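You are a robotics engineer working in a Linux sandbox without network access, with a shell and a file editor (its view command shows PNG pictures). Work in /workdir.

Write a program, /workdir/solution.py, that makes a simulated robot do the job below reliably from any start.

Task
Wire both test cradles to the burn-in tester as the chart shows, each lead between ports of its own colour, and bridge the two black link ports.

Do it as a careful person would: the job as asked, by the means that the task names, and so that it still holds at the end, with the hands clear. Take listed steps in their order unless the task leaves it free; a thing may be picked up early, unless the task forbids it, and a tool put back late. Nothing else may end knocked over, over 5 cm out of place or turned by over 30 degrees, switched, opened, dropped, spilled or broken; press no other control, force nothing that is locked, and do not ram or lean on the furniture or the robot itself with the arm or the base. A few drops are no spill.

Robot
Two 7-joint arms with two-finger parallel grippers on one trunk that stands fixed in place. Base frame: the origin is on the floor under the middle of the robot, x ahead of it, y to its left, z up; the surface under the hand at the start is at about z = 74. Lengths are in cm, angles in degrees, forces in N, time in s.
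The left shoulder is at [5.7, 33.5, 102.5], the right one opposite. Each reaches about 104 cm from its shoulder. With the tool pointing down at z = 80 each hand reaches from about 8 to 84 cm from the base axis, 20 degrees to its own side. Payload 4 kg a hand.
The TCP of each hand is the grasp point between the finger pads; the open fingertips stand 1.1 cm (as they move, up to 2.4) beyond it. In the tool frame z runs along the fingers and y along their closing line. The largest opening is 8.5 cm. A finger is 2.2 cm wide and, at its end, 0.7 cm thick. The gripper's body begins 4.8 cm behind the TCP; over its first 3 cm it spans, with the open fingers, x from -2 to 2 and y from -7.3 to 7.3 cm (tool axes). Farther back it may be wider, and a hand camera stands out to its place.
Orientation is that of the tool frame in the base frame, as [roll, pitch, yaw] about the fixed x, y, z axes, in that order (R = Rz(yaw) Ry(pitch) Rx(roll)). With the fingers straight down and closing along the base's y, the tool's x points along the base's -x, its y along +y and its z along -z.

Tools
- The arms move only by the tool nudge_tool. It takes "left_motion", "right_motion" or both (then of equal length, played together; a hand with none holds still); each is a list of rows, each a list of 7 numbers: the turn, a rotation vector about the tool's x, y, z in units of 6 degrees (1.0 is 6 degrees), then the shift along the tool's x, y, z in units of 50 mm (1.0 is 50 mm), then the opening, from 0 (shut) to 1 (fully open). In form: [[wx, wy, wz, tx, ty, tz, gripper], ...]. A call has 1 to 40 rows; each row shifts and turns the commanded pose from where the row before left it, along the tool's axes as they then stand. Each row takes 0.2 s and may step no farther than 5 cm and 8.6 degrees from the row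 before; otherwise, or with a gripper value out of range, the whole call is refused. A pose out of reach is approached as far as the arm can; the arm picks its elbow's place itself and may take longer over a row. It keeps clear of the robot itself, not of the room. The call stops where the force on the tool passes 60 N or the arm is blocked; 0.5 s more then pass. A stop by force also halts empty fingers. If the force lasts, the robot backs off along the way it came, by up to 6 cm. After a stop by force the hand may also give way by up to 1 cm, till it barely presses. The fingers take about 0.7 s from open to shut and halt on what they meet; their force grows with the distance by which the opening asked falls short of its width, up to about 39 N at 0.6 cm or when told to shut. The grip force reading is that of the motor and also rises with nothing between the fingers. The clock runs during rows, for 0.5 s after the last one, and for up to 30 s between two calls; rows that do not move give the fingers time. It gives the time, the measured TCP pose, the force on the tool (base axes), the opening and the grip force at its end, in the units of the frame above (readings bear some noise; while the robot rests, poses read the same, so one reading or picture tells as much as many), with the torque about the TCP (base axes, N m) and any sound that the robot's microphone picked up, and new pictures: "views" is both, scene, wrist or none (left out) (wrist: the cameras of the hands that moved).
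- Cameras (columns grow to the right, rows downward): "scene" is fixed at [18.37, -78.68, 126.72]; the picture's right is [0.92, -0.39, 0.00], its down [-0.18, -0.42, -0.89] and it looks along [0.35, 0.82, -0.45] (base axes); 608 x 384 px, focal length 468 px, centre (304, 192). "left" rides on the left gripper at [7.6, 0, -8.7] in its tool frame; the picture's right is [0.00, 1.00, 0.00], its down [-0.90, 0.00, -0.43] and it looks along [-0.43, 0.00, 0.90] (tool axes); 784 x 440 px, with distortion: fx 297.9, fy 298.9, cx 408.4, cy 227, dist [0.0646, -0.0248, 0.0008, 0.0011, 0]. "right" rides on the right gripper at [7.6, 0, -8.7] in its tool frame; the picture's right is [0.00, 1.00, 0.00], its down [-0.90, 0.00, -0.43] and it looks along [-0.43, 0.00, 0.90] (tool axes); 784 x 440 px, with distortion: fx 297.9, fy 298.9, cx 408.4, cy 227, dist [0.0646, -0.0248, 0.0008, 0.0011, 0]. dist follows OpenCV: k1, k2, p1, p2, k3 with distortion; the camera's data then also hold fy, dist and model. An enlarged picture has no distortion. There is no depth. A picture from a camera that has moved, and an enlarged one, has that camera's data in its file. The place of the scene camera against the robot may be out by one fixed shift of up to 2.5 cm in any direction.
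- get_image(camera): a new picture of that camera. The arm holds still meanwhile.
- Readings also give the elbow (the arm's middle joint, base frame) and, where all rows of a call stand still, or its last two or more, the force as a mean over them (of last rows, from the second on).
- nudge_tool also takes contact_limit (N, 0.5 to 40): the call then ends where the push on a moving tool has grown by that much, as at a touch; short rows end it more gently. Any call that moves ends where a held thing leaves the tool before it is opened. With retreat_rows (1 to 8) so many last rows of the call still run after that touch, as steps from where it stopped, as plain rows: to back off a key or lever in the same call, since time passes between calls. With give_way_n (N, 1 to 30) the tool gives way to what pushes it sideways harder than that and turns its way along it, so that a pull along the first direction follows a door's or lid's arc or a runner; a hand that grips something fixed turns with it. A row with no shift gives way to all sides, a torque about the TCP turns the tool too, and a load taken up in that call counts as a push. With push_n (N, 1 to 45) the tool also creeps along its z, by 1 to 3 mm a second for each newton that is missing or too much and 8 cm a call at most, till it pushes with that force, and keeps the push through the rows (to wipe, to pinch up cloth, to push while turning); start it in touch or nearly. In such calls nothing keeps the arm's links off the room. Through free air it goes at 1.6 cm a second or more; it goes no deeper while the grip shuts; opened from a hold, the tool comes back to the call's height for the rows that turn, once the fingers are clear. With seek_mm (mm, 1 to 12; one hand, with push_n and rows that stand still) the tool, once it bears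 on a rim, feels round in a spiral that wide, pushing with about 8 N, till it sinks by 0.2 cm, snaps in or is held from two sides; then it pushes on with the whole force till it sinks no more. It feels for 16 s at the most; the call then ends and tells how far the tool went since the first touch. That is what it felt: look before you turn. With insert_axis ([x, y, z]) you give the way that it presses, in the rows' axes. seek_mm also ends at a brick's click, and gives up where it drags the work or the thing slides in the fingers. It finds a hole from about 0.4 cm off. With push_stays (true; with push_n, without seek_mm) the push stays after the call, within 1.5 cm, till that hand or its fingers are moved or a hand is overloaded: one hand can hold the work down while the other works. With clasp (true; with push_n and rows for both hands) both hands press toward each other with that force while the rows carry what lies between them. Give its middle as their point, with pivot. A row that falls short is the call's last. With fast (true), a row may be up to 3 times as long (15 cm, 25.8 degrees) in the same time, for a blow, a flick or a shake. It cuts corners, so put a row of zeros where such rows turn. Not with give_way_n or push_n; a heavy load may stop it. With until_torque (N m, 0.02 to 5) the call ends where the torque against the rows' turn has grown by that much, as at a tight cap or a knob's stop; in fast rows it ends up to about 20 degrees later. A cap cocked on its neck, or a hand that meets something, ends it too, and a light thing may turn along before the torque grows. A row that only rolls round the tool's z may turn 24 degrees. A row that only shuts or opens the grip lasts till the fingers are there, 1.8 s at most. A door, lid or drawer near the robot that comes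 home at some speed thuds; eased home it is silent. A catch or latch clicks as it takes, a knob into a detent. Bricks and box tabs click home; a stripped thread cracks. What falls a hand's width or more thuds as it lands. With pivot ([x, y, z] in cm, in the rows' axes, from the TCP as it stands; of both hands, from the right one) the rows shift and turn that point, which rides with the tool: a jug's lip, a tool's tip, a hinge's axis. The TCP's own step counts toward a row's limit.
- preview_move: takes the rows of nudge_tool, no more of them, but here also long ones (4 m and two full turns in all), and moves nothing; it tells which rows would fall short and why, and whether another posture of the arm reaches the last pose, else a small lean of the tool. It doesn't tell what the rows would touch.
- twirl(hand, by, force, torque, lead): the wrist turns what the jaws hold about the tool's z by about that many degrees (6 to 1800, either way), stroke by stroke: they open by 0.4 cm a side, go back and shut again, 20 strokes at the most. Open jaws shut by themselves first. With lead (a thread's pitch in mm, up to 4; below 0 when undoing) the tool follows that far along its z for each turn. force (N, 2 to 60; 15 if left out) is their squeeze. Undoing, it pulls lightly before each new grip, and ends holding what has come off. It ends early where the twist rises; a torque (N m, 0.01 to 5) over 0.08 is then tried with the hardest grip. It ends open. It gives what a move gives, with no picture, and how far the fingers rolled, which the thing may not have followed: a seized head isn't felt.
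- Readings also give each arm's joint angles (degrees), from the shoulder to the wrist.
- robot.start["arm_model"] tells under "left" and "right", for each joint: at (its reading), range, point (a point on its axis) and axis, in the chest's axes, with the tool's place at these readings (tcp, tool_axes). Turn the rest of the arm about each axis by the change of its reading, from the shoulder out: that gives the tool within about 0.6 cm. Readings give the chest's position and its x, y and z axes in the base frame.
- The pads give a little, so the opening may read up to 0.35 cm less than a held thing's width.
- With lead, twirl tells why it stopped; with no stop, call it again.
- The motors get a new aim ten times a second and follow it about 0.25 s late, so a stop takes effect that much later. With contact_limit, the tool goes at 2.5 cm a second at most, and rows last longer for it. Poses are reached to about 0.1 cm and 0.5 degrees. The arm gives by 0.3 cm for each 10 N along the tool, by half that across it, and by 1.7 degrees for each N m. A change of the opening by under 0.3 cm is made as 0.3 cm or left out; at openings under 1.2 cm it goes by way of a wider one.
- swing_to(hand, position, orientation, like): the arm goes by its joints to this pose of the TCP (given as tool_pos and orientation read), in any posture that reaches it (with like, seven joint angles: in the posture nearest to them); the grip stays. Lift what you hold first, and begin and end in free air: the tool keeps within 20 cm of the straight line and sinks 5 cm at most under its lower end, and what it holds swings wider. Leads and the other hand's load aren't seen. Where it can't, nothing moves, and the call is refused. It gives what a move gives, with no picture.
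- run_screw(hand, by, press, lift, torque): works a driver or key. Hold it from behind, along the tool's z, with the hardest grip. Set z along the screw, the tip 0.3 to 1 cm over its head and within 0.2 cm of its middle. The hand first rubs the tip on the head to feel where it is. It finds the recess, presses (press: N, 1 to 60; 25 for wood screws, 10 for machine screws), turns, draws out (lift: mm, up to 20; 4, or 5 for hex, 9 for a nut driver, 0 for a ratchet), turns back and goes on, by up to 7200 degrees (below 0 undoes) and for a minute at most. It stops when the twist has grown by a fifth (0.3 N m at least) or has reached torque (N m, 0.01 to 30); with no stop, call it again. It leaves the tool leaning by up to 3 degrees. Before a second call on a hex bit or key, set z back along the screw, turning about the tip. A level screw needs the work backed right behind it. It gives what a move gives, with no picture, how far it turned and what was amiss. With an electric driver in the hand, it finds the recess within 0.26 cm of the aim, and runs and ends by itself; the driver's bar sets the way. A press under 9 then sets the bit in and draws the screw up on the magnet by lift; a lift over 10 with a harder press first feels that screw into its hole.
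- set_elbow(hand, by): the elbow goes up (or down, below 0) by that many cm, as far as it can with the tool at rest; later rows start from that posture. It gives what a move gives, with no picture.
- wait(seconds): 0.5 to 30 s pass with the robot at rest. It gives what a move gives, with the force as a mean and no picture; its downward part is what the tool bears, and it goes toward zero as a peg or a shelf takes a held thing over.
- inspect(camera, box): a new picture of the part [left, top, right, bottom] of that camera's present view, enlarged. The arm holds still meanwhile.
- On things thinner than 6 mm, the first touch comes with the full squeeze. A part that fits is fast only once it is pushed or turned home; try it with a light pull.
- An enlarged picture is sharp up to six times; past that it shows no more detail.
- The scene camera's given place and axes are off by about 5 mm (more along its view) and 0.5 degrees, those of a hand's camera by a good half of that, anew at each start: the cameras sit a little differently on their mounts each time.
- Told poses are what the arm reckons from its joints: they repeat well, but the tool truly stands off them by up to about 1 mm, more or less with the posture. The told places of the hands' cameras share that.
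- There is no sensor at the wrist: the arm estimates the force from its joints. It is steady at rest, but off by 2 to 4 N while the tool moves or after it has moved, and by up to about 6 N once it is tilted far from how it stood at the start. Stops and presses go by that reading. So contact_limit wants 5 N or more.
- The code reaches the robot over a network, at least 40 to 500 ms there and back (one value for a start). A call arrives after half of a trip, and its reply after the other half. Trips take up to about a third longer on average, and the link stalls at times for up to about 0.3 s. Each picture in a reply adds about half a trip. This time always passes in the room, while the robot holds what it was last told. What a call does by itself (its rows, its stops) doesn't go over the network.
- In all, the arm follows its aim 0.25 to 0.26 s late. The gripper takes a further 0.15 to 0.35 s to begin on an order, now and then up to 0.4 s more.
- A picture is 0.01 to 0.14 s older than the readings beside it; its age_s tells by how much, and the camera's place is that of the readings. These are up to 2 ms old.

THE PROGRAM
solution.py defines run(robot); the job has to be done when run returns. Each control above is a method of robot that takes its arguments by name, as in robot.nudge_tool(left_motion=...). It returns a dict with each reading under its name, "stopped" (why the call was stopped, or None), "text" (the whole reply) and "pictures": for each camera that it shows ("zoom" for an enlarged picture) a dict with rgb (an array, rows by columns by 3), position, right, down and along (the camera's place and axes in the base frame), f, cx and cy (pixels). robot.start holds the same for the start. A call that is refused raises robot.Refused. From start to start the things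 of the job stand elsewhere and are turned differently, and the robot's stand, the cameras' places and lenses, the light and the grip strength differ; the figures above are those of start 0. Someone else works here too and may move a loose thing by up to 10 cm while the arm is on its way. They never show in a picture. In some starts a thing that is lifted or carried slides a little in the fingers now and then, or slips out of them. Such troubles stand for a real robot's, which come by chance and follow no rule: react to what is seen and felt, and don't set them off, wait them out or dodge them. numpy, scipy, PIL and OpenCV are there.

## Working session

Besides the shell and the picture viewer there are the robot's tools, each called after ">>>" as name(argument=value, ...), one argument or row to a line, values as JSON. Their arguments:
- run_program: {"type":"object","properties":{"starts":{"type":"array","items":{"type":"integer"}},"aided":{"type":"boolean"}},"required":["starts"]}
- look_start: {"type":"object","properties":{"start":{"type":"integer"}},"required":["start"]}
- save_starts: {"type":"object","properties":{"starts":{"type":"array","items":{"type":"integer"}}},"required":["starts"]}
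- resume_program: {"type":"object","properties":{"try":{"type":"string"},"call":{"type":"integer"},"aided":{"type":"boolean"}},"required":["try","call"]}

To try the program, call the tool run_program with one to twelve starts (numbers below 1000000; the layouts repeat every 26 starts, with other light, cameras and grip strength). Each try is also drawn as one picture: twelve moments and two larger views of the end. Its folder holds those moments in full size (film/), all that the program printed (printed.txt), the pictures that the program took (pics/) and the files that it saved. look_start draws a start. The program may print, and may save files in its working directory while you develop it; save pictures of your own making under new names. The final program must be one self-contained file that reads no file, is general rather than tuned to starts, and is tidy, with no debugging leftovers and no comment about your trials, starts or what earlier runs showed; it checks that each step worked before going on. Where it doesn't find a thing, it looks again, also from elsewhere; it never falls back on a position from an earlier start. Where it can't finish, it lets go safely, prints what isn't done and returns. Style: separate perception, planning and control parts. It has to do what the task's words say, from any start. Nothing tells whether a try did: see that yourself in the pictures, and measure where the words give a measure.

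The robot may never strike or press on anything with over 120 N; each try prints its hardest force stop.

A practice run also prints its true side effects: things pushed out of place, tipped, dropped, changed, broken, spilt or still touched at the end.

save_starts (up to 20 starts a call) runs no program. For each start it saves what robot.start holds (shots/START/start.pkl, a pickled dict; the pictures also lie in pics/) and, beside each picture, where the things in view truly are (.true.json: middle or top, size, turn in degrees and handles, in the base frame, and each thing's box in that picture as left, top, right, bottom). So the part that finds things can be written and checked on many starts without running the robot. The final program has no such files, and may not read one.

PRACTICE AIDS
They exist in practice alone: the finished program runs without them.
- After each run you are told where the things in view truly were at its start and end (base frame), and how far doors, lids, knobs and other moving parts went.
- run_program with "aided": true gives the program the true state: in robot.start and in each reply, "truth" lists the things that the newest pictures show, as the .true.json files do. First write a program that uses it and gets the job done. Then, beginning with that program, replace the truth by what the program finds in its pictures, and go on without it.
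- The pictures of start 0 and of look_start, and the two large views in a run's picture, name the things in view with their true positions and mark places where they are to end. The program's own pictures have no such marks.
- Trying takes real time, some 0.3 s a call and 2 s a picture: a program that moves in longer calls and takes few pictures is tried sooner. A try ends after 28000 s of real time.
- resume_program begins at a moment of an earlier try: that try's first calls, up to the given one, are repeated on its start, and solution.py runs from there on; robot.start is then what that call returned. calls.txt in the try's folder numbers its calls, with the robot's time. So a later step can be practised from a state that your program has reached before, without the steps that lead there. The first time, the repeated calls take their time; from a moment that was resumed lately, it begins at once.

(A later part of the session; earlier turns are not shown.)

```bash
cd /workdir; cat src/f_job.py
```

```text
# ======================================================================
# Control: handling plugs
# ======================================================================

TOUCH = 9.0
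TRAVEL_HEIGHT = 11.0
PUSH_STIFFNESS = 20.0
HOME_GAP = BODY_HALF_LENGTH - PIN_TIP


class Failed(Exception):
    """A step did not work."""


class Handler:
    """Carries out single steps with one arm, checking each part of them."""

    def __init__(self, arm, rig):
        self.arm, self.rig = arm, rig
        self.held = None

    def can_do(self, step):
        tool, pose = step.grasp.tool, laid_flat(step.plug.pose, self.rig.table)
        if step.port is None:
            goal = slid_tool(step.grasp, pose, step.place)
        else:
            goal = self.rig.seat(step.port).shifted(self.rig.inward) @ pose.inverse() @ tool
        return self.arm.reaches(raised(tool, self.rig.table + TRAVEL_HEIGHT), tool, goal)

    def carry_out(self, step):
        """Do a step and leave the hand empty and clear; raises Failed if the step did not work."""
        try:
            if step.port is None:
                self.slide(step)
            else:
                self.plug_in(step)
        finally:
            self.withdraw()

    def withdraw(self):
        """Let go and rise clear of everything, working loose from any cord that has caught on the fingers."""
        arm, height = self.arm, self.rig.table + TRAVEL_HEIGHT + 3
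        if arm.opening < 1.0 and arm.width > 0.3:
            arm.hold(opening=min(arm.width + 0.6, FULL_OPENING))
        start = raised(arm.pose, lowest_tip(arm.pose, arm.width) + 1.0)
        for ahead, opening in ((0, arm.opening), (1, 3.5), (-2, 3.5), (0, 6.0)):
            if lowest_tip(arm.pose, arm.width) > height - 1:
                return
            if opening != arm.opening or ahead:
                LOG('NOTE snag', ahead)
                arm.move(start, start.shifted(ahead * self.rig.inward), step=0.5, opening=opening, contact_limit=TOUCH)
            arm.move(raised(arm.pose, height), step=1.0, contact_limit=TOUCH)

    def approach(self, plug, grasp):
        """Bring the fingers just over a plug and look at it again.

        Returns the plug's pose and the grasp's tool pose, both corrected.
        """
        arm, table = self.arm, self.rig.table
        lying = laid_flat(plug.pose, table)
        top = lying.p[2] + BODY_HALF_WIDTH
        ready = raised(grasp.tool, top + 0.25)
        if grasp.entry is None:
            path, opening = [ready], grasp.opening
        else:
            level = sweeping_pose(grasp.tool, top)
            path, opening = [level.shifted(grasp.entry), level, ready], 0.0
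        arm.move(raised(path[0], table + TRAVEL_HEIGHT), opening=opening)
        arm.move(*path, step=1.0, contact_limit=TOUCH)
        if np.linalg.norm(arm.pose.p - ready.p) > 0.7:
            raise Failed("something is in the way of the fingers")
        arm.hold(opening=grasp.opening)
        if plug.port is not None or grasp.tow is not None:
            return lying, grasp.tool
        seen, quality = fit_plug([arm.view()], plug.colour, lying, READY_SPREAD)
        LOG('  ready', _n[0] - 1, 'q', quality, lying.to_local(seen.p), seen.yaw - lying.yaw)
        if quality < 0.4:
            raise Failed("the plug is not where it was")
        seen = laid_flat(seen, table)
        return seen, seen @ lying.inverse() @ grasp.tool

    def slide(self, step):
        """Press the fingertips on a plug or on its cord and slide it to a better place."""
        arm = self.arm
        _, tool = self.approach(step.plug, step.grasp)
        arm.move(tool.shifted(0.2 * UP), tool, step=0.5, contact_limit=TOUCH)
        goal = slid_tool(step.grasp, laid_flat(step.plug.pose, self.rig.table), step.place)
        arm.move(*[arm.pose] * 6, Pose([*goal.p[:2], arm.pose.p[2]], goal.R), step=0.4, push_n=8)

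    def take(self, plug, grasp):
        """Shut the fingers on a plug's body."""
        arm = self.arm
        pose, tool = self.approach(plug, grasp)
        arm.move(raised(tool, pose.p[2] + BODY_HALF_WIDTH + 0.2), tool, step=0.5, contact_limit=TOUCH)
        if np.linalg.norm(arm.pose.p - tool.p) > 0.3:
            raise Failed("the fingers came down on something")
        self.grip(pose)

    def grip(self, pose):
        """Shut the fingers on the plug that stands between them, and note its pose in the tool's frame."""
        self.arm.hold(opening=0.0)
        held = self.arm.pose.inverse() @ pose
        self.held = Pose(held.p * [1, 0, 1], turn("y", np.degrees(np.arctan2(-held.R[2, 0], held.R[0, 0]))))
        if not 1.1 < self.arm.width < 1.45:
            raise Failed("the fingers did not shut on the plug alone")

    def plug_in(self, step):
        """Take a plug and push it home in its port; if it will not go in, lay it down again."""
        colour, hole = step.plug.colour, self.rig.ports[step.port]
        self.take(step.plug, step.grasp)
        try:
            if step.plug.port is None:
                self.lift(colour, step.grasp.entry)
                self.carry(hole)
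            elif self.push_home(step.port, self.arm.snaps):
                return
            for _ in range(3):
                self.back_out(hole)
                snaps = self.arm.snaps
                if self.enter(colour, hole) and self.push_home(step.port, snaps):
                    return
            raise Failed("the plug did not go home")
        except Failed:
            self.lay_down(step.place)
            raise

    def travel(self, *poses):
        """Move with a plug in the hand."""
        if not self.arm.move(*poses, step=1.0, contact_limit=TOUCH + 3):
            raise Failed("the plug was held back on the way")
        if self.arm.width < 0.9:
            raise Failed("the plug slipped out")

    def look_at_plug(self, colour):
        """Take a close view of the hand and find how the plug sits between the fingers."""
        view = self.arm.view(ZOOM_BOX)
        seen, quality = fit_held_plug(view, colour, self.held)
        LOG('  sight', view.index, 'q', quality, (self.held.inverse() @ seen).p, Rotation.from_matrix(self.held.R.T @ seen.R).as_rotvec(degrees=True))
        if quality > 0.4:
            self.held = seen
        tilt = np.degrees(np.arcsin(self.held.R[2, 0]))
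        if quality < 0.3 or abs(tilt - GRIP_TILT) > 20:
            raise Failed("the plug has turned in the fingers")
        return view

    def lift(self, colour, aside):
        """Raise the plug; if a cord comes up with it, go down again and draw the plug out backward."""
        low = self.arm.pose.shifted(0.2 * UP)
        path = [low] if aside is None else [low, low.shifted(aside)]
        for _ in range(3):
            self.travel(*path, raised(path[-1], self.rig.table + CARRY_HEIGHT))
            if not cord_on_pin(self.look_at_plug(colour), colour, self.held):
                return
            LOG('NOTE cord on pin', _n[0] - 1)
            low = path[-1].shifted(max(0.0, self.rig.table + BODY_HALF_WIDTH + 0.2 - (path[-1] @ self.held).p[2]) * UP)
            path = [low, low.shifted(-3.0 * (low @ self.held).R[:, 0] * [1, 1, 0])]
        raise Failed("a cord hangs over the plug")

    def tool_for(self, hole, gap):
        """The tool pose that puts the pin's tip so far before the hole."""
        return Pose(hole - (PIN_TIP + gap) * self.rig.inward, self.rig.frame.R) @ self.held.inverse()

    def gap(self, hole):
        return (hole - (self.arm.pose @ self.held).to_world([PIN_TIP, 0, 0])) @ self.rig.inward

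    def off_the_panels(self):
        """The tool's pose, drawn back if need be until the plug is well clear of the panels."""
        pose = self.arm.pose
        return pose.shifted(-max(0, PIN_TIP + 1.5 - self.rig.depth((pose @ self.held).p)) * self.rig.inward)

    def overhead(self, tool):
        return tool.shifted((self.rig.table + CARRY_HEIGHT - lowest_tip(tool, self.arm.width)) * UP)

    def carry(self, hole):
        """Take the plug over the others and bring it down in front of the hole."""
        goal = self.tool_for(hole, 1.2)
        self.travel(self.off_the_panels(), self.overhead(goal), goal)

    def back_out(self, hole):
        """Draw the pin out of the hole, if it is at all near it."""
        for _ in range(3):
            if self.gap(hole) < 0.8:
                self.arm.move(self.arm.pose.shifted((self.gap(hole) - 1.4) * self.rig.inward), step=0.4)
        if self.gap(hole) < 0.8 or self.arm.width < 0.9:
            raise Failed("the plug would not come out again")

    def enter(self, colour, hole):
        """Aim the pin at the hole, both seen in one picture; True if it has gone in a little way."""
        arm, rig = self.arm, self.rig
        view = self.look_at_plug(colour)
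        if cord_on_pin(view, colour, self.held):
            raise Failed("a cord hangs over the plug")
        pixel = locate_port(view, Pose(hole, rig.frame.R), 0.5, 0.45)
        LOG('  hole', None if pixel is None else pixel)
        if pixel is not None:
            ray = view.rays(pixel)
            hole = view.pose.p + ray * ((hole - view.pose.p) @ rig.inward) / (ray @ rig.inward)
        arm.move(self.tool_for(hole, 0.5), step=0.5, contact_limit=TOUCH)
        arm.move(self.tool_for(hole, -0.6), step=0.25, contact_limit=TOUCH)
        LOG('  gap', self.gap(hole), arm.force)
        if self.gap(hole) > -0.3:
            arm.hold(rows=4, push_n=12, seek_mm=4, insert_axis=(rig.inward @ arm.pose.R).tolist())
            LOG('  seek gap', self.gap(hole))
        return self.gap(hole) < -0.3 and arm.width > 0.9

    def push_home(self, port, snaps):
        """Push until the plug lies against the panel and has snapped in, or withstands a pull; True if so.

        A plug that jams or slides in the fingers on the way is gripped anew where it sticks.
        """
        arm, inward, hole = self.arm, self.rig.inward, self.rig.ports[port]
        fast = False
        for overshoot, limit in ((1.2, 34), (1.8, 40), (2.0, 40)):
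            arm.move(arm.pose.shifted((self.gap(hole) - HOME_GAP + overshoot) * inward), step=0.3, contact_limit=limit)
            LOG('  HOME', port, self.gap(hole) - HOME_GAP, arm.snaps > snaps, arm.force)
            arm.move(arm.pose.shifted(-max(-arm.force @ inward - 3, 0) / PUSH_STIFFNESS * inward), step=0.5)
            plug = fit_seated_plug([arm.view(ZOOM_BOX)], self.rig, port)
            felt, seen = self.gap(hole) - HOME_GAP, self.rig.shortfall(port, plug.pose)
            LOG('  relaxed', _n[0] - 1, felt, seen, arm.force)
            if max(felt, 0) + seen < 0.45:
                if fast or arm.snaps > snaps:
                    return True
                start = arm.pose
                arm.move(start.shifted(-0.9 * inward), step=0.2)
                fast = (start.p - arm.pose.p) @ inward < 0.4
                LOG('NOTE pull', (start.p - arm.pose.p) @ inward, arm.force @ inward)
            elif max(felt, seen) < 1.0:
                LOG('NOTE regrip')
                arm.hold(opening=1.9)
                arm.move(plain_grip(plug.pose, 1.9), step=0.4, contact_limit=TOUCH)
                self.grip(plug.pose)
            else:
                break
        return False

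    def lay_down(self, place):
        """Draw the plug out of any port and set it down on the table."""
        arm = self.arm
        if arm.width < 0.9:
            return
        for _ in range(2):
            arm.move(self.off_the_panels(), step=0.4)
        goal = Pose(plain_grip(place, arm.width).p + 0.3 * UP, fingers_down(place.yaw, GRIP_TILT))
        if np.linalg.norm((arm.pose.p - goal.p)[:2]) > 4:
            arm.move(self.overhead(arm.pose), self.overhead(goal), step=1.0, contact_limit=2 * TOUCH)
        arm.move(arm.pose.shifted(min(goal.p[2] - arm.pose.p[2], 0) * UP), step=0.8, contact_limit=TOUCH)


# ======================================================================
# Control: the job
# ======================================================================

SURVEY_SHIFTS = ((0, 0), (-3, 4), (2, -4), (-6, 0))
STEPS_PER_TURN = 30
TURNS = 2
COME_OUT = 0.3


class Worker:
    """One arm with its own map of the ports, which wires the leads on its side."""

    def __init__(self, robot, hand):
        self.arm, self.hand = Arm(robot, hand), hand
        self.ports = set(np.ravel(own_ports(hand)).tolist())
        self.rig = self.planner = None
        self.allowance = {}

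    def park(self):
        self.arm.move(Pose([45, 40 * SIDE[self.hand], NOMINAL_TABLE + 28], fingers_down(0, 10)), opening=FULL_OPENING)

    def look_for_rig(self):
        for x, y, z in ((46, 6, 24), (44, 0, 28), (44, 14, 28), (38, 6, 30), (52, 6, 28)):
            rig = find_rig(self.arm.view_from(Pose([x, y * SIDE[self.hand], NOMINAL_TABLE + z], fingers_down(0, 30))))
            if rig is not None:
                return rig
        return None

    def map_ports(self, rough):
        """Calibrate the camera on the ports; True if the ports on this side were seen well."""
        views = []
        for shift in (0, 2):
            views += [self.arm.view_from(pose.shifted(shift * UP)) for pose in calibration_poses(rough, self.hand)]
            error, rig, support = calibrate(views, rough)
            LOG('CAL', error, rig.frame.p, support)
            if sum(support[port] >= 2 for port in self.ports) >= 8:
                self.arm.camera.mount_error, self.rig = error, rig
                return True
        return False

    def survey(self, doubt):
        poses = survey_poses(self.rig, self.hand, SURVEY_SHIFTS[doubt])
        first = np.argmin([np.linalg.norm(pose.p - self.arm.pose.p) for pose in poses])
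        views = [self.arm.view_from(pose) for pose in poses[first:] + poses[:first]]
        low, high = survey_bounds(self.rig, self.hand)
        if self.planner is None:
            self.planner = Planner(self.rig, find_clutter(views, self.rig, low, high), self.hand)
        return read_scene(views, self.rig, low, high, doubt)

    def work(self, home):
        """Plug in leads until this side is done or nothing more can be done; home is kept up to date."""
        handler, doubt = Handler(self.arm, self.rig), 0
        for _ in range(STEPS_PER_TURN):
            scene = self.survey(doubt)
            LOG('OUT', *[(port, port in scene.seated and round(self.rig.shortfall(port, scene.seated[port].pose), 2)) for port in self.ports & home if port not in scene.seated or self.rig.shortfall(port, scene.seated[port].pose) > 0.26])
            home -= {port for port in self.ports if port not in scene.seated
                     or self.rig.shortfall(port, scene.seated[port].pose) > self.allowance.get(port, COME_OUT)}
            if self.ports <= home:
                return
            steps = self.planner.steps(scene, home)
            step = first_possible(steps, handler.can_do)
            if step is None:
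                LOG('NOSTEP', len(steps))
                doubt += 1
                if doubt == len(SURVEY_SHIFTS):
                    return
                continue
            doubt = 0
            LOG('STEP', COLOUR_NAME[step.plug.colour], step.plug.pose.p, round(step.plug.pose.yaw), 'port', step.port, 'cost', step.cost, step.grasp.cost, 'open', step.grasp.opening, 'tip', lowest_tip(step.grasp.tool, 1.3) - self.rig.table, 'entry', step.grasp.entry, 'place', step.place.p, 'tow', step.grasp.tow is not None, 'rank', [s is step for s in steps].index(True))
            self.planner.tried.append(step)
            try:
                handler.carry_out(step)
            except Failed as reason:
                LOG('FAILED', reason)
                continue
            if step.port is not None:
                home.add(step.port)
                self.allowance[step.port] = COME_OUT + 0.1 * (step.plug.port is not None)


def first_possible(steps, can_do):
    """The first step that the arm can reach; steps that differ little from one out of reach are passed over."""
    refused = set()
    for step in steps:
        key = (step.plug, step.port, round(step.grasp.tool.yaw / 5), step.port is None and round(step.place.yaw))
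        if key not in refused and len(refused) < 60:
            if can_do(step):
                return step
            refused.add(key)
    return None


def wire_all(workers, home):
    """Let the hands take turns until all ports are wired."""
    for worker in workers[::-1]:
        rig = worker.look_for_rig() if worker is workers[0] else worker.park()
    if rig is None:
        workers[0].park()
        rig = workers[1].look_for_rig()
        workers[1].park()
    if rig is None:
        return
    for worker in workers * TURNS:
        if not worker.ports <= home:
            if worker.rig is not None or worker.map_ports(rig):
                rig = worker.rig
                worker.work(home)
            worker.park()


def run(robot):
    workers, home = [Worker(robot, hand) for hand in SIDE], set()
    wire_all(workers, home)
    missing = [f"{COLOUR_NAME[PORT_COLOUR[a]]} from {PORT_PANEL[a]} to {PORT_PANEL[b]}"
               for a, b in CHART if not {a, b} <= home]
    print("Not wired: " + "; ".join(missing) if missing else "All nine leads are plugged in.")
```

```bash
cd /workdir; cat src/d_plan.py src/e_arm.py
```

```text
# ======================================================================
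# Planning
# ======================================================================

GRIP_TILT = 10.0
GRIP_STATION = -0.5
SLIDE_COST = 2.0
CARRY_HEIGHT = 7.0
# Nearer to the panels than this, a loose plug can get shut in under the seated ones.
SAFE_DEPTH = 8.5
# The shape of a cord that hangs between two ports: distance from the panel, and share of the way to the middle.
HANGING_CORD = np.array([(3, 0.0), (6, 0.03), (10, 0.17), (14, 0.45), (17, 0.77), (18.2, 1.0)])


@dataclass
class Grasp:
    """Where the fingers shut, and how they get there.

    Where cords hang over the plug, the shut fingers come down beside them, at
    the offset given as entry, and push them aside before they open. The plug
    is drawn back to that offset before it is lifted. Fingers that press on the
    plug's cord can only tow it, in about the direction given.
    """
    tool: Pose
    opening: float
    cost: float
    entry: np.ndarray = None
    tow: np.ndarray = None


@dataclass
class Step:
    """Take a plug to a port, or slide it to a place where it is easier to take.

    With a port, the place is where the plug is laid down if it will not go in.
    """
    plug: Plug
    grasp: Grasp
    cost: float
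    port: int
    place: Pose


@dataclass
class Opening:
    """A way to begin a lead: the plug, its port, its own cost and the harm that it does to each other lead."""
    plug: Plug
    port: int
    cost: float
    harm: dict


def calibration_poses(rig, hand):
    """Tool poses that show the hand's ports from many sides."""
    s = SIDE[hand]
    stances = [(-10, 0, 14, 0, 35, 0), (-9, -9, 13, 35, 25, 0), (-9, 4, 13, -20, 25, 0), (-7, 0, 14, 0, 20, 20),
               (-7, 0, 14, 0, 20, -20), (-5, 6, 9, 0, 8, 0), (-5, -6, 9, 0, 8, 0), (-8, -16, 11, 0, 20, 0)]
    return [rig.frame @ Pose([x, s * (18 + y), z], fingers_down(s * yaw, tilt, s * roll))
            for x, y, z, yaw, tilt, roll in stances]


def survey_poses(rig, hand, shift=(0, 0)):
    """Tool poses whose pictures together cover the leads on the hand's side."""
    s = SIDE[hand]
    stances = [(-21, -6), (-6, 2), (-7, 19), (-5, 36), (-21, 28), (-23, 11)]
    if hand == "right":
        stances = [(x, 1.15 * y) for x, y in stances]
    return [rig.frame @ Pose([x + shift[0], s * y + shift[1], 20], fingers_down(0, -5)) for x, y in stances]


def survey_bounds(rig, hand):
    """Two corners of the space in which the hand looks for leads."""
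    near, far = (-16, 44) if hand == "left" else (-54, 14)
    return rig.frame.p + [-40, near, 0.1], rig.frame.p + [8, far, 8.0]


def own_ports(hand):
    """The pairs of ports that the hand can reach."""
    return CHART[:4] + CHART[8:] if hand == "left" else CHART[4:]


def laid_flat(pose, table):
    """A plug's pose without its roll, and set down on the table if it is nearly there."""
    heading = np.degrees(np.arctan2(pose.R[1, 0], pose.R[0, 0]))
    pitch = -np.degrees(np.arcsin(pose.R[2, 0]))
    if abs(pitch) < 4 and pose.p[2] < table + BODY_HALF_WIDTH + 0.3:
        return Pose([*pose.p[:2], table + BODY_HALF_WIDTH], turn("z", heading))
    return Pose(pose.p, turn("z", heading) @ turn("y", pitch))


def lowest_tip(tool, opening):
    """The height of the fingertips' lowest corner."""
    return tool.to_world([0, 0, fingertip_reach(opening)])[2] - PAD_HALF_LENGTH * abs(tool.R[2, 0])


def tool_through(point, axes, lowest, opening):
    """The tool pose with these axes whose z runs through the point and whose fingertips end at this height."""
    tool = Pose(point, axes)
    return tool.shifted(axes[:, 2] * (lowest - lowest_tip(tool, opening)) / axes[2, 2])


def plain_grip(pose, opening):
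    """The tool pose in which the fingers hold a plug best."""
    return tool_through(pose.to_world([GRIP_STATION, 0, 0]), pose.R @ fingers_down(0, GRIP_TILT),
                        pose.p[2] - BODY_HALF_WIDTH + 0.2, opening)


def raised(tool, lowest):
    """The tool drawn back along its z until the fingertips are at this height."""
    return tool_through(tool.p, tool.R, lowest, 2 * BODY_HALF_WIDTH)


class Surroundings:
    """What lies near one plug: hard things, to be missed, and cords, which give way."""

    SHAPE = np.vstack([grid_points([-1.3, -0.55, 0.1], [1.31, 0.56, 0.11], 0.2),
                       grid_points([-2.4, 0, 0], [2.9, 0.1, 0.1], 0.2)])

    def __init__(self, scene, rig, clutter, plug):
        def near(parts, radius):
            points = np.vstack(parts + [np.zeros((0, 3))])
            return points[np.linalg.norm(points[:, :2] - plug.pose.p[:2], axis=1) < radius]

        boxes = rig.frame.to_world(np.vstack([grid_points(low, high + 0.01, (high - low)[2] / 12)
                                              for low, high in rig.boxes()]))
        seated = [other.pose.to_world(np.vstack([self.SHAPE, PLUG_BODY])) for other in scene.seated.values()]
        self.rig, self.table = rig, rig.table
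        self.fixed = near([boxes[~rig.in_boxes(boxes, -0.3)], clutter] + seated, 18)
        self.plugs = near([other.pose.to_world(self.SHAPE) for other in scene.loose if other is not plug], 18)
        self.cords = near([scene.cords], 20)

    def blocked(self, tool, opening):
        return in_gripper(self.plugs, tool, opening, 0.15).any() or in_gripper(self.fixed, tool, opening, 0.25).any()

    def cramped(self, tool, opening):
        return in_gripper(self.plugs, tool, opening, 0.35).any() or in_gripper(self.fixed, tool, opening, 0.6).any()

    def bumps(self, pose):
        """Whether a plug in this pose would run into another one or into something fixed."""
        for points, margin in ((self.plugs, -0.15), (self.fixed, 0.3)):
            x, y, z = pose.to_local(points).T
            if ((abs(x - 0.2) < 2.7) & (abs(y) < np.where(abs(x) < 1.5, 0.65, 0.3) + margin) & (z < 1.5)).any():
                return True
        return False

    def cord_length(self, tool, ahead, half_width, heights):
        """How much cord lies in a rectangle round the tool's z, between two heights over the table."""
        x, y, _ = tool.to_local(self.cords).T
        z = self.cords[:, 2] - self.table
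        inside = (-x > ahead[0]) & (-x < ahead[1]) & (abs(y) < half_width) & (z > heights[0]) & (z <= heights[1])
        return max(0.0, inside.sum() / 15 - 0.15)

    def lifting_cost(self, tool, top):
        """How likely a plug that is lifted here takes a cord along."""
        top -= self.table
        return (3.0 * min(self.cord_length(tool, (0.0, 3.9), 0.8, (top - 0.45, 99)), 2)
                + 0.8 * min(self.cord_length(tool, (-2.4, 0.0), 0.7, (top - 0.2, 99)), 2))

    def overhang(self, tool, half_width, top):
        """The cost of the cords that hang where the fingers stand; near their ports they give way least."""
        stiffness = 1 + np.clip((SAFE_DEPTH + 1 - self.rig.depth(tool.p)) / 3, 0, 2)
        return stiffness * self.cord_length(tool, (-1.3, 1.3), half_width, (top - self.table - 0.3, 99))

    def ways_in(self, tool, pose, opening, lifts):
        """A few different offsets by which the fingers come and go (None: straight down and up), with their costs."""
        top = pose.p[2] + BODY_HALF_WIDTH
        in_the_way = self.overhang(tool, opening / 2 + 0.7, top)
        straight = 2.0 * in_the_way + lifts * self.lifting_cost(tool, top)
        level, options = sweeping_pose(tool, top), []
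        for radius, angle in itertools.product((1.2, 2.0, 3.0, 4.2, 5.5) if straight > 0.8 else (2.0,), range(0, 360, 30)):
            offset = turn("z", tool.yaw + angle) @ [radius, 0, 0]
            if any(self.blocked(level.shifted(k * offset), 0.0) for k in (1.0, 0.5, 0.0)):
                continue
            cost = 0.6 + 0.2 * radius + 0.12 * in_the_way + 2.0 * self.overhang(level.shifted(offset), 1.2, top)
            cost += 0.15 * max(radius - 1.2, 0) * self.overhang(level.shifted(offset / 2), 0.8, top)
            if lifts:
                cost += self.lifting_cost(tool.shifted(offset), top) + 0.3 * max(np.cos(np.radians(angle)), 0)
                cost += 1.0 * (self.bumps(pose.shifted(offset)) or self.blocked(tool.shifted(offset), 1.3))
                cost += 9.0 * in_gripper(self.fixed, tool.shifted(offset), 1.3, 0.2).any()
            options.append((cost, offset))
        return [(straight, None)] + cheapest_apart(options, lambda offset: offset)


def cheapest_apart(options, position, allowed=lambda thing: True):
    """The three cheapest of some (cost, thing) options whose positions lie well apart."""
    chosen = []
    for cost, thing in sorted(options, key=lambda option: option[0]):
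        if all(np.linalg.norm(position(thing) - position(other)) > 1.9 for _, other in chosen) and allowed(thing):
            chosen.append((cost, thing))
            if len(chosen) == 3:
                break
    return chosen


def sweeping_pose(tool, top):
    """The upright tool just over a plug whose top is at this height."""
    return tool_through(raised(tool, top).to_world([0, 0, fingertip_reach(0.0)]), fingers_down(tool.yaw), top + 0.15, 0.0)


def grips(pose, around):
    """The ways in which the fingers fit round a plug's body, best first."""
    underside = max(pose.p[2] - BODY_HALF_WIDTH, around.table)
    found = []
    for (opening, side, skew, penalty), station in itertools.product(
            [(2.6, 0, 0, 0), (2.1, 0, 0, 0.2), (2.1, 0.2, 0, 0.4), (2.1, -0.2, 0, 0.4), (1.8, 0.05, 0, 0.7),
             (1.8, -0.05, 0, 0.7), (3.0, 0, 14, 1.2), (3.0, 0, -14, 1.2), (3.6, 0, 28, 1.8), (3.6, 0, -28, 1.8)],
            (GRIP_STATION, GRIP_STATION - 0.4)):
        point, axes = pose.to_world([station, side, 0]), pose.R @ fingers_down(skew, GRIP_TILT)
        tool = tool_through(point, axes, underside + 0.2, opening)
        if around.blocked(tool, opening):
            continue
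        cost = penalty + 0.6 * (station != GRIP_STATION) + 0.8 * around.cramped(tool, opening)
        if underside < around.table + 0.25 and around.cord_length(tool, (-1.2, 1.2), opening / 2 + 0.7, (0, 0.65)) > 0:
            tool, cost = tool_through(point, axes, around.table + 0.4, opening), cost + 0.5
        cost += 1.0 * around.cord_length(tool, (-1.2, 1.2), opening / 2 + 0.5, (underside - around.table + 0.65, 1.1))
        found.append(Grasp(tool, opening, cost))
    return sorted(found, key=lambda grasp: grasp.cost)


def body_grasps(pose, around):
    """Ways to take a plug so that it can be plugged in."""
    found = grips(pose, around)
    ways = around.ways_in(found[0].tool, pose, found[0].opening, lifts=True) if found else []
    return [Grasp(grasp.tool, grasp.opening, grasp.cost + extra, entry) for grasp in found for extra, entry in ways]


def presses(plug, pose, around):
    """Ways to set the shut fingers on top of a plug or of its cord, in order to slide it."""
    top = pose.p[2] + BODY_HALF_WIDTH
    spots = [(pose.to_world([station, side, BODY_HALF_WIDTH]), None, -0.4 * station + 0.2 * (side != 0))
             for station in (0, -0.9, -1.6) for side in (0, 0.35, -0.35)]
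    for k in (3, 6, 10, 14, 18) if plug.cord is not None else ():
        way = np.append(unit(plug.cord[k + 1] - plug.cord[k - 1]), 0)
        spots.append((np.append(plug.cord[k], around.table + 2 * CORD_RADIUS), way, 1.0 + 0.03 * k))
    found = {}
    for (spot, tow, penalty), skew in itertools.product(spots, (0, 45, -45, 90, -90, 135, -135, 180)):
        tool = tool_through(spot, fingers_down(pose.yaw + skew), spot[2], 0.0)
        if abs(tool.yaw) < 130 and not around.blocked(tool, 0.0):
            cost = penalty + abs(tool.yaw) / 200 + min(0.2 * in_gripper(around.plugs, tool.shifted(-0.8 * UP), 0.0, 0.1).sum(), 3)
            if tow is not None:
                cost += max(around.cord_length(tool, (-1.2, 1.2), 0.9, (0, 1.0)) - 2.8, 0)
            found.setdefault(None if tow is None else tuple(spot), []).append(Grasp(tool, 0.0, cost, tow=tow))
    result = []
    for group in found.values():
        group = sorted(group, key=lambda grasp: grasp.cost)[:6]
        for extra, entry in around.ways_in(group[0].tool, pose, 0.6, lifts=False):
            result += [Grasp(grasp.tool, 0.0, grasp.cost + extra, entry, grasp.tow) for grasp in group]
    return result


def slid_tool(grasp, pose, place):
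    """Where the tool ends when it slides a plug from one pose to another."""
    spin = turn("z", place.yaw - pose.yaw) if grasp.tow is None else np.eye(3)
    return Pose(grasp.tool.p + (place.p - pose.p) * [1, 1, 0], spin @ grasp.tool.R)


def can_slide(grasp, pose, place, around):
    """Whether the fingers would get the plug to this place without running into anything."""
    offset = (place.p - pose.p) * [1, 1, 0]
    if grasp.tow is not None and (np.linalg.norm(offset) < 3 or unit(offset) @ grasp.tow < 0.75):
        return False
    tools = (grasp.tool.shifted(0.3 * offset), grasp.tool.shifted(0.6 * offset), slid_tool(grasp, pose, place))
    return not any(around.blocked(tool, 0.0) for tool in tools)


def swing(point, port, rig):
    """The heading to which its cord turns a plug at this point once the lead's other plug is in the port."""
    x, y, _ = rig.port_pose(port).to_local(point)
    return np.degrees(np.arctan2(0.8 * y + 4 * np.tanh(y), 22 + x))


def awkwardness(heading, hand):
    """The cost of a plug's heading; the wrist turns far outward but only a little way inward."""
    outward = SIDE[hand] * wrap(heading)
    return np.clip((-outward - 45) / 10, 0, 3) + np.clip((outward - 110) / 10, 0, 3)


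def better_places(plug, pose, around, rig, hand):
    """Poses to which a plug could be slid so that it is easier to take, with their costs."""
    top = around.table + 2 * BODY_HALF_WIDTH
    anchor = None if plug.partner is None else plug.partner.port
    heading = wrap(pose.yaw - rig.yaw)
    options = []
    for radius, angle in itertools.product((1.5, 2.5, 4.0, 6.0, 8.5), range(0, 360, 30)):
        offset = turn("z", pose.yaw + angle) @ [radius, 0, 0]
        if anchor is not None:
            turn_by = swing(pose.p + offset, anchor, rig) - swing(pose.p, anchor, rig)
        else:
            turn_by = -np.clip(heading, -60, 60) * (awkwardness(heading, hand) > 0)
        place = Pose([*(pose.p + offset)[:2], around.table + BODY_HALF_WIDTH], turn("z", pose.yaw + turn_by))
        x, y, _ = rig.frame.to_local(place.p)
        if not -27 < x < -4.5 or y > max(34, rig.frame.to_local(pose.p)[1]):
            continue
        found = grips(place, around)
        tool = found[0].tool if found else plain_grip(place, 2.1)
        cost = (found[0].cost if found else 4.0) + 0.2 * radius + awkwardness(heading + turn_by, hand)
        cost += min(2.0 * around.overhang(tool, 2.0, top) + around.lifting_cost(tool, top), 1.0 + 0.3 * around.overhang(tool, 2.0, top))
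        cost += (0.7 if anchor is None else 0.25) * max(SAFE_DEPTH + 2.5 + x, 0)
        cost += 2.0 * any(around.bumps(pose.shifted(k * offset)) for k in (0.35, 0.7, 1.0))
        cost += 0.15 * abs(offset @ rig.leftward) * around.overhang(tool.shifted(-offset / 2), 0.8, top)
        options.append((cost, place))
    return options


def covering(pair, pose, rig):
    """How much the cord between a pair of ports would hang over a loose plug in this pose."""
    depth = np.linspace(HANGING_CORD[0, 0], HANGING_CORD[-1, 0], 30)
    share = np.interp(depth, *HANGING_CORD.T)[:, None] / 2
    cord = np.vstack([rig.ports[a] + share * (rig.ports[b] - rig.ports[a]) - depth[:, None] * rig.inward
                      for a, b in (pair, pair[::-1])])
    x, y, _ = laid_flat(pose, rig.table).to_local(cord).T
    gap = np.hypot(np.maximum(abs(x - 0.7) - 2.2, 0), y).min()
    return (1.5 + np.clip((SAFE_DEPTH + 2 - rig.depth(pose.p)) / 2, 0, 2)) * np.exp(-(gap / 1.8) ** 2)


def free_leads(scene, rig, hand):
    """For each empty pair of ports that the hand serves, the two plugs of the loose lead that belongs there."""
    def offset(plug):
        return SIDE[hand] * rig.frame.to_local((plug.pose.p + plug.partner.pose.p) / 2)[1]

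    leads = {}
    for pair in own_ports(hand):
        colour = PORT_COLOUR[pair[0]]
        plugs = [plug for plug in scene.loose if plug.colour == colour and plug.partner and plug.partner.port is None]
        contested = colour != BLACK and not any(plug.colour == colour for plug in scene.seated.values())
        if plugs and not set(pair) & set(scene.seated):
            plug = max(plugs, key=offset)
            if offset(plug) > -3 or len(plugs) > 2 or not contested:
                leads[pair] = (plug, plug.partner)
    return leads


def openings(pair, leads, wired, rig, hand):
    """The ways to begin one of the free leads, given the pairs of ports that are wired already.

    If its left plug goes to the left port, the cord hangs without a loop. When
    one plug is in, the cord's spring swings the other forward and away from it.
    """
    for (first, second), port in itertools.product((leads[pair], leads[pair][::-1]), pair):
        side = np.sign((second.pose.p - first.pose.p) @ rig.leftward)
        looped = (side > 0) != (port == pair[1])
        clearance = side * (second.pose.p - rig.ports[port]) @ rig.leftward
        cost = 2.0 * looped + 0.4 * (side != SIDE[hand]) + np.clip(1.5 - clearance / 1.5, 0, 3.5)
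        heading = swing(second.pose.p, port, rig)
        swung = Pose(second.pose.p + 2.5 * rig.inward + 2.5 * side * rig.leftward, turn("z", rig.yaw + heading / 2))
        cost += 0.7 * awkwardness(heading, hand) + sum(covering(done, swung, rig) for done in wired)
        harm = {other: 1.5 * looped for other in leads if other != pair}
        for other in harm:
            for plug in leads[other]:
                x, y, _ = (plug.pose.p - second.pose.p) @ rig.frame.R
                harm[other] += covering(pair, plug.pose, rig) + (-5 < x < 8 and side * y > 0) * np.clip((7 - side * y) / 2, 0, 1.5)
        yield Opening(first, port, cost, harm)


def regrets(ways, effort):
    """For each (lead, opening), how much dearer the best order that starts with it is than the best of all."""
    def cost(way, later):
        return way.cost + sum(way.harm[lead] for lead in later)

    def rest(leads):
        return min(sum(min(cost(way, order[k + 1:]) + effort[way.plug] for way in ways[lead])
                       for k, lead in enumerate(order)) for order in itertools.permutations(leads))

    best = rest(list(ways))
    for lead in ways:
        others = [other for other in ways if other != lead]
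        least = min(effort[way.plug] for way in ways[lead])
        yield from ((way, cost(way, others) + rest(others) + least - best - 0.7 * least) for way in ways[lead])


class Planner:
    """Lists what one hand could do next in a scene, and remembers what it has tried."""

    def __init__(self, rig, clutter, hand):
        self.rig, self.clutter, self.hand = rig, clutter, hand
        self.tried = []

    def steps(self, scene, home):
        """The possible steps, best first; home are the ports whose plugs are known to be home."""
        own = np.ravel(own_ports(self.hand))
        leads = free_leads(scene, self.rig, self.hand)
        begun = [(plug, MATE[plug.partner.port], -14.0) for plug in scene.loose if plug.partner
                 and plug.partner.port in own and MATE[plug.partner.port] not in scene.seated]
        free = [plug for lead in leads.values() for plug in lead]
        poses = {plug: laid_flat(plug.pose, self.rig.table) for plug in free + [goal[0] for goal in begun]}
        around = {plug: Surroundings(scene, self.rig, self.clutter, plug) for plug in poses}
        grasps = {plug: body_grasps(poses[plug], around[plug]) for plug in poses}
        effort = {plug: min([grasp.cost for grasp in grasps[plug]] + [4.0]) for plug in poses}
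        wired = [pair for pair in CHART if set(pair) <= set(scene.seated)]
        ways = {pair: list(openings(pair, leads, wired, self.rig, self.hand)) for pair in leads}
        goals = begun + [(way.plug, way.port, cost) for way, cost in regrets(ways, effort)]

        steps = [self._reseating(plug) for port, plug in scene.seated.items() if port in own and port not in home]
        for plug, port, cost in goals:
            for grasp in grasps[plug]:
                aside = -2.0 * poses[plug].R[:, 0] * [1, 1, 0] if grasp.entry is None else grasp.entry
                steps.append(Step(plug, grasp, cost + grasp.cost, port, poses[plug].shifted(aside)))
        to_slide = {plug: cost + SLIDE_COST for plug, _, cost in sorted(goals, key=lambda goal: goal[2])[1::-1]}
        to_slide.update({plug: -4.0 for plug in free if self.rig.depth(plug.pose.p) < SAFE_DEPTH
                         or around[plug].blocked(plain_grip(poses[plug], 2.1), 2.1)})
        for plug, cost in to_slide.items():
            steps += self._slides(plug, poses[plug], around[plug], cost)
        return sorted(steps, key=lambda step: step.cost + self._penalty(step))

    def _slides(self, plug, pose, around, cost):
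        places, chosen = better_places(plug, pose, around, self.rig, self.hand), {}
        for grasp in presses(plug, pose, around):
            if grasp.tool not in chosen:
                chosen[grasp.tool] = cheapest_apart(places, lambda place: place.p,
                                                    lambda place: can_slide(grasp, pose, place, around))
            yield from (Step(plug, grasp, cost + extra + grasp.cost, None, place) for extra, place in chosen[grasp.tool])

    def _reseating(self, plug):
        place = plug.pose.shifted(-SAFE_DEPTH * self.rig.inward - (PORT_HEIGHT - BODY_HALF_WIDTH) * UP)
        return Step(plug, Grasp(plain_grip(plug.pose, 1.9), 1.9, 0.0), -6.0, plug.port, place)

    def _penalty(self, step):
        """Steps that resemble earlier ones with the same plug, which cannot have worked, count for less."""
        def way(one):
            entry = np.zeros(3) if one.grasp.entry is None else one.grasp.entry
            return np.concatenate([entry + one.grasp.tool.p - one.plug.pose.p, one.place.p * (one.port is None)])

        penalty = 0.0
        for old in self.tried:
            moved = np.linalg.norm(old.plug.pose.p - step.plug.pose.p)
            if old.plug.colour == step.plug.colour and (old.port is None) == (step.port is None):
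                alike = moved < 1.2 and np.linalg.norm(way(old) - way(step)) < 1.5
                penalty += 2.0 * alike + 1.0 * (moved < 1.2) + 0.6 * (moved < 3 or moved < 7 and step.port is None)
        return penalty


# ======================================================================
# Control: one arm
# ======================================================================

MAX_ROWS = 40
ZOOM_BOX = [318, 225, 498, 395]


class Arm:
    """Moves one hand through poses given in the base frame, and takes its pictures."""

    def __init__(self, robot, hand):
        self.robot, self.hand = robot, hand
        self.camera = Camera()
        self.opening = FULL_OPENING
        self.snaps = 0
        self._note(robot.start)

    def _note(self, reply):
        self.reply = reply
        self.pose = Pose(reply[f"{self.hand}_tool_pos"],
                         Rotation.from_euler("xyz", reply[f"{self.hand}_orientation"], degrees=True).as_matrix())
        self.width = reply[f"{self.hand}_gripper_width"]
        self.force = np.array(reply[f"{self.hand}_ft_force"])
        self.snaps += any(line.startswith("heard") and "snap" in line for line in reply["text"].splitlines())

    def _rows(self, poses, step, degrees=8.0):
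        """Rows that lead in straight lines from the tool's pose through the given ones."""
        rows, at = [], self.pose
        for goal in poses:
            spin = Rotation.from_matrix(at.R.T @ goal.R).as_rotvec(degrees=True)
            count = int(np.ceil(max(np.linalg.norm(goal.p - at.p) / step, np.linalg.norm(spin) / degrees, 0.1)))
            for k in range(count):
                axes = at.R @ Rotation.from_rotvec(spin * k / count, degrees=True).as_matrix()
                rows.append([*(spin / count / 6), *((goal.p - at.p) @ axes / count / 5)])
            at = goal
        return rows

    def _motion(self, rows):
        return {f"{self.hand}_motion": [[*map(float, row), self.opening / FULL_OPENING] for row in rows]}

    def _play(self, rows, views="none", **options):
        for first in range(0, len(rows), MAX_ROWS):
            last = first + MAX_ROWS >= len(rows)
            self._note(self.robot.nudge_tool(**self._motion(rows[first:first + MAX_ROWS]),
                                             views=views if last else "none", **options))
            if self.reply["stopped"]:
                return False
        return True

    def move(self, *poses, step=4.0, opening=None, **options):
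        """Go through the poses; False if the arm was stopped on the way."""
        if opening is not None:
            self.opening = opening
        return self._play(self._rows(poses, step), **options)

    def hold(self, rows=2, opening=None, **options):
        """Stand still, while the fingers move or the tool presses."""
        if opening is not None:
            self.opening = opening
        return self._play([[0.0] * 6] * rows, **options)

    def reaches(self, *poses):
        return "fall short" not in self.robot.preview_move(**self._motion(self._rows(poses, 15.0, 30.0)))["text"]

    def view(self, box=None):
        """A new picture of the hand's camera, or of a part of it enlarged."""
        if box is None:
            picture = self.robot.get_image(camera=self.hand)["pictures"][self.hand]
        else:
            picture = self.robot.inspect(camera=self.hand, box=box)["pictures"]["zoom"]
        return View(picture, self.camera, self.pose, max(self.width, 0.0))

    def view_from(self, pose, opening=FULL_OPENING):
        self.move(pose, pose, opening=opening)
        return self.view()
```

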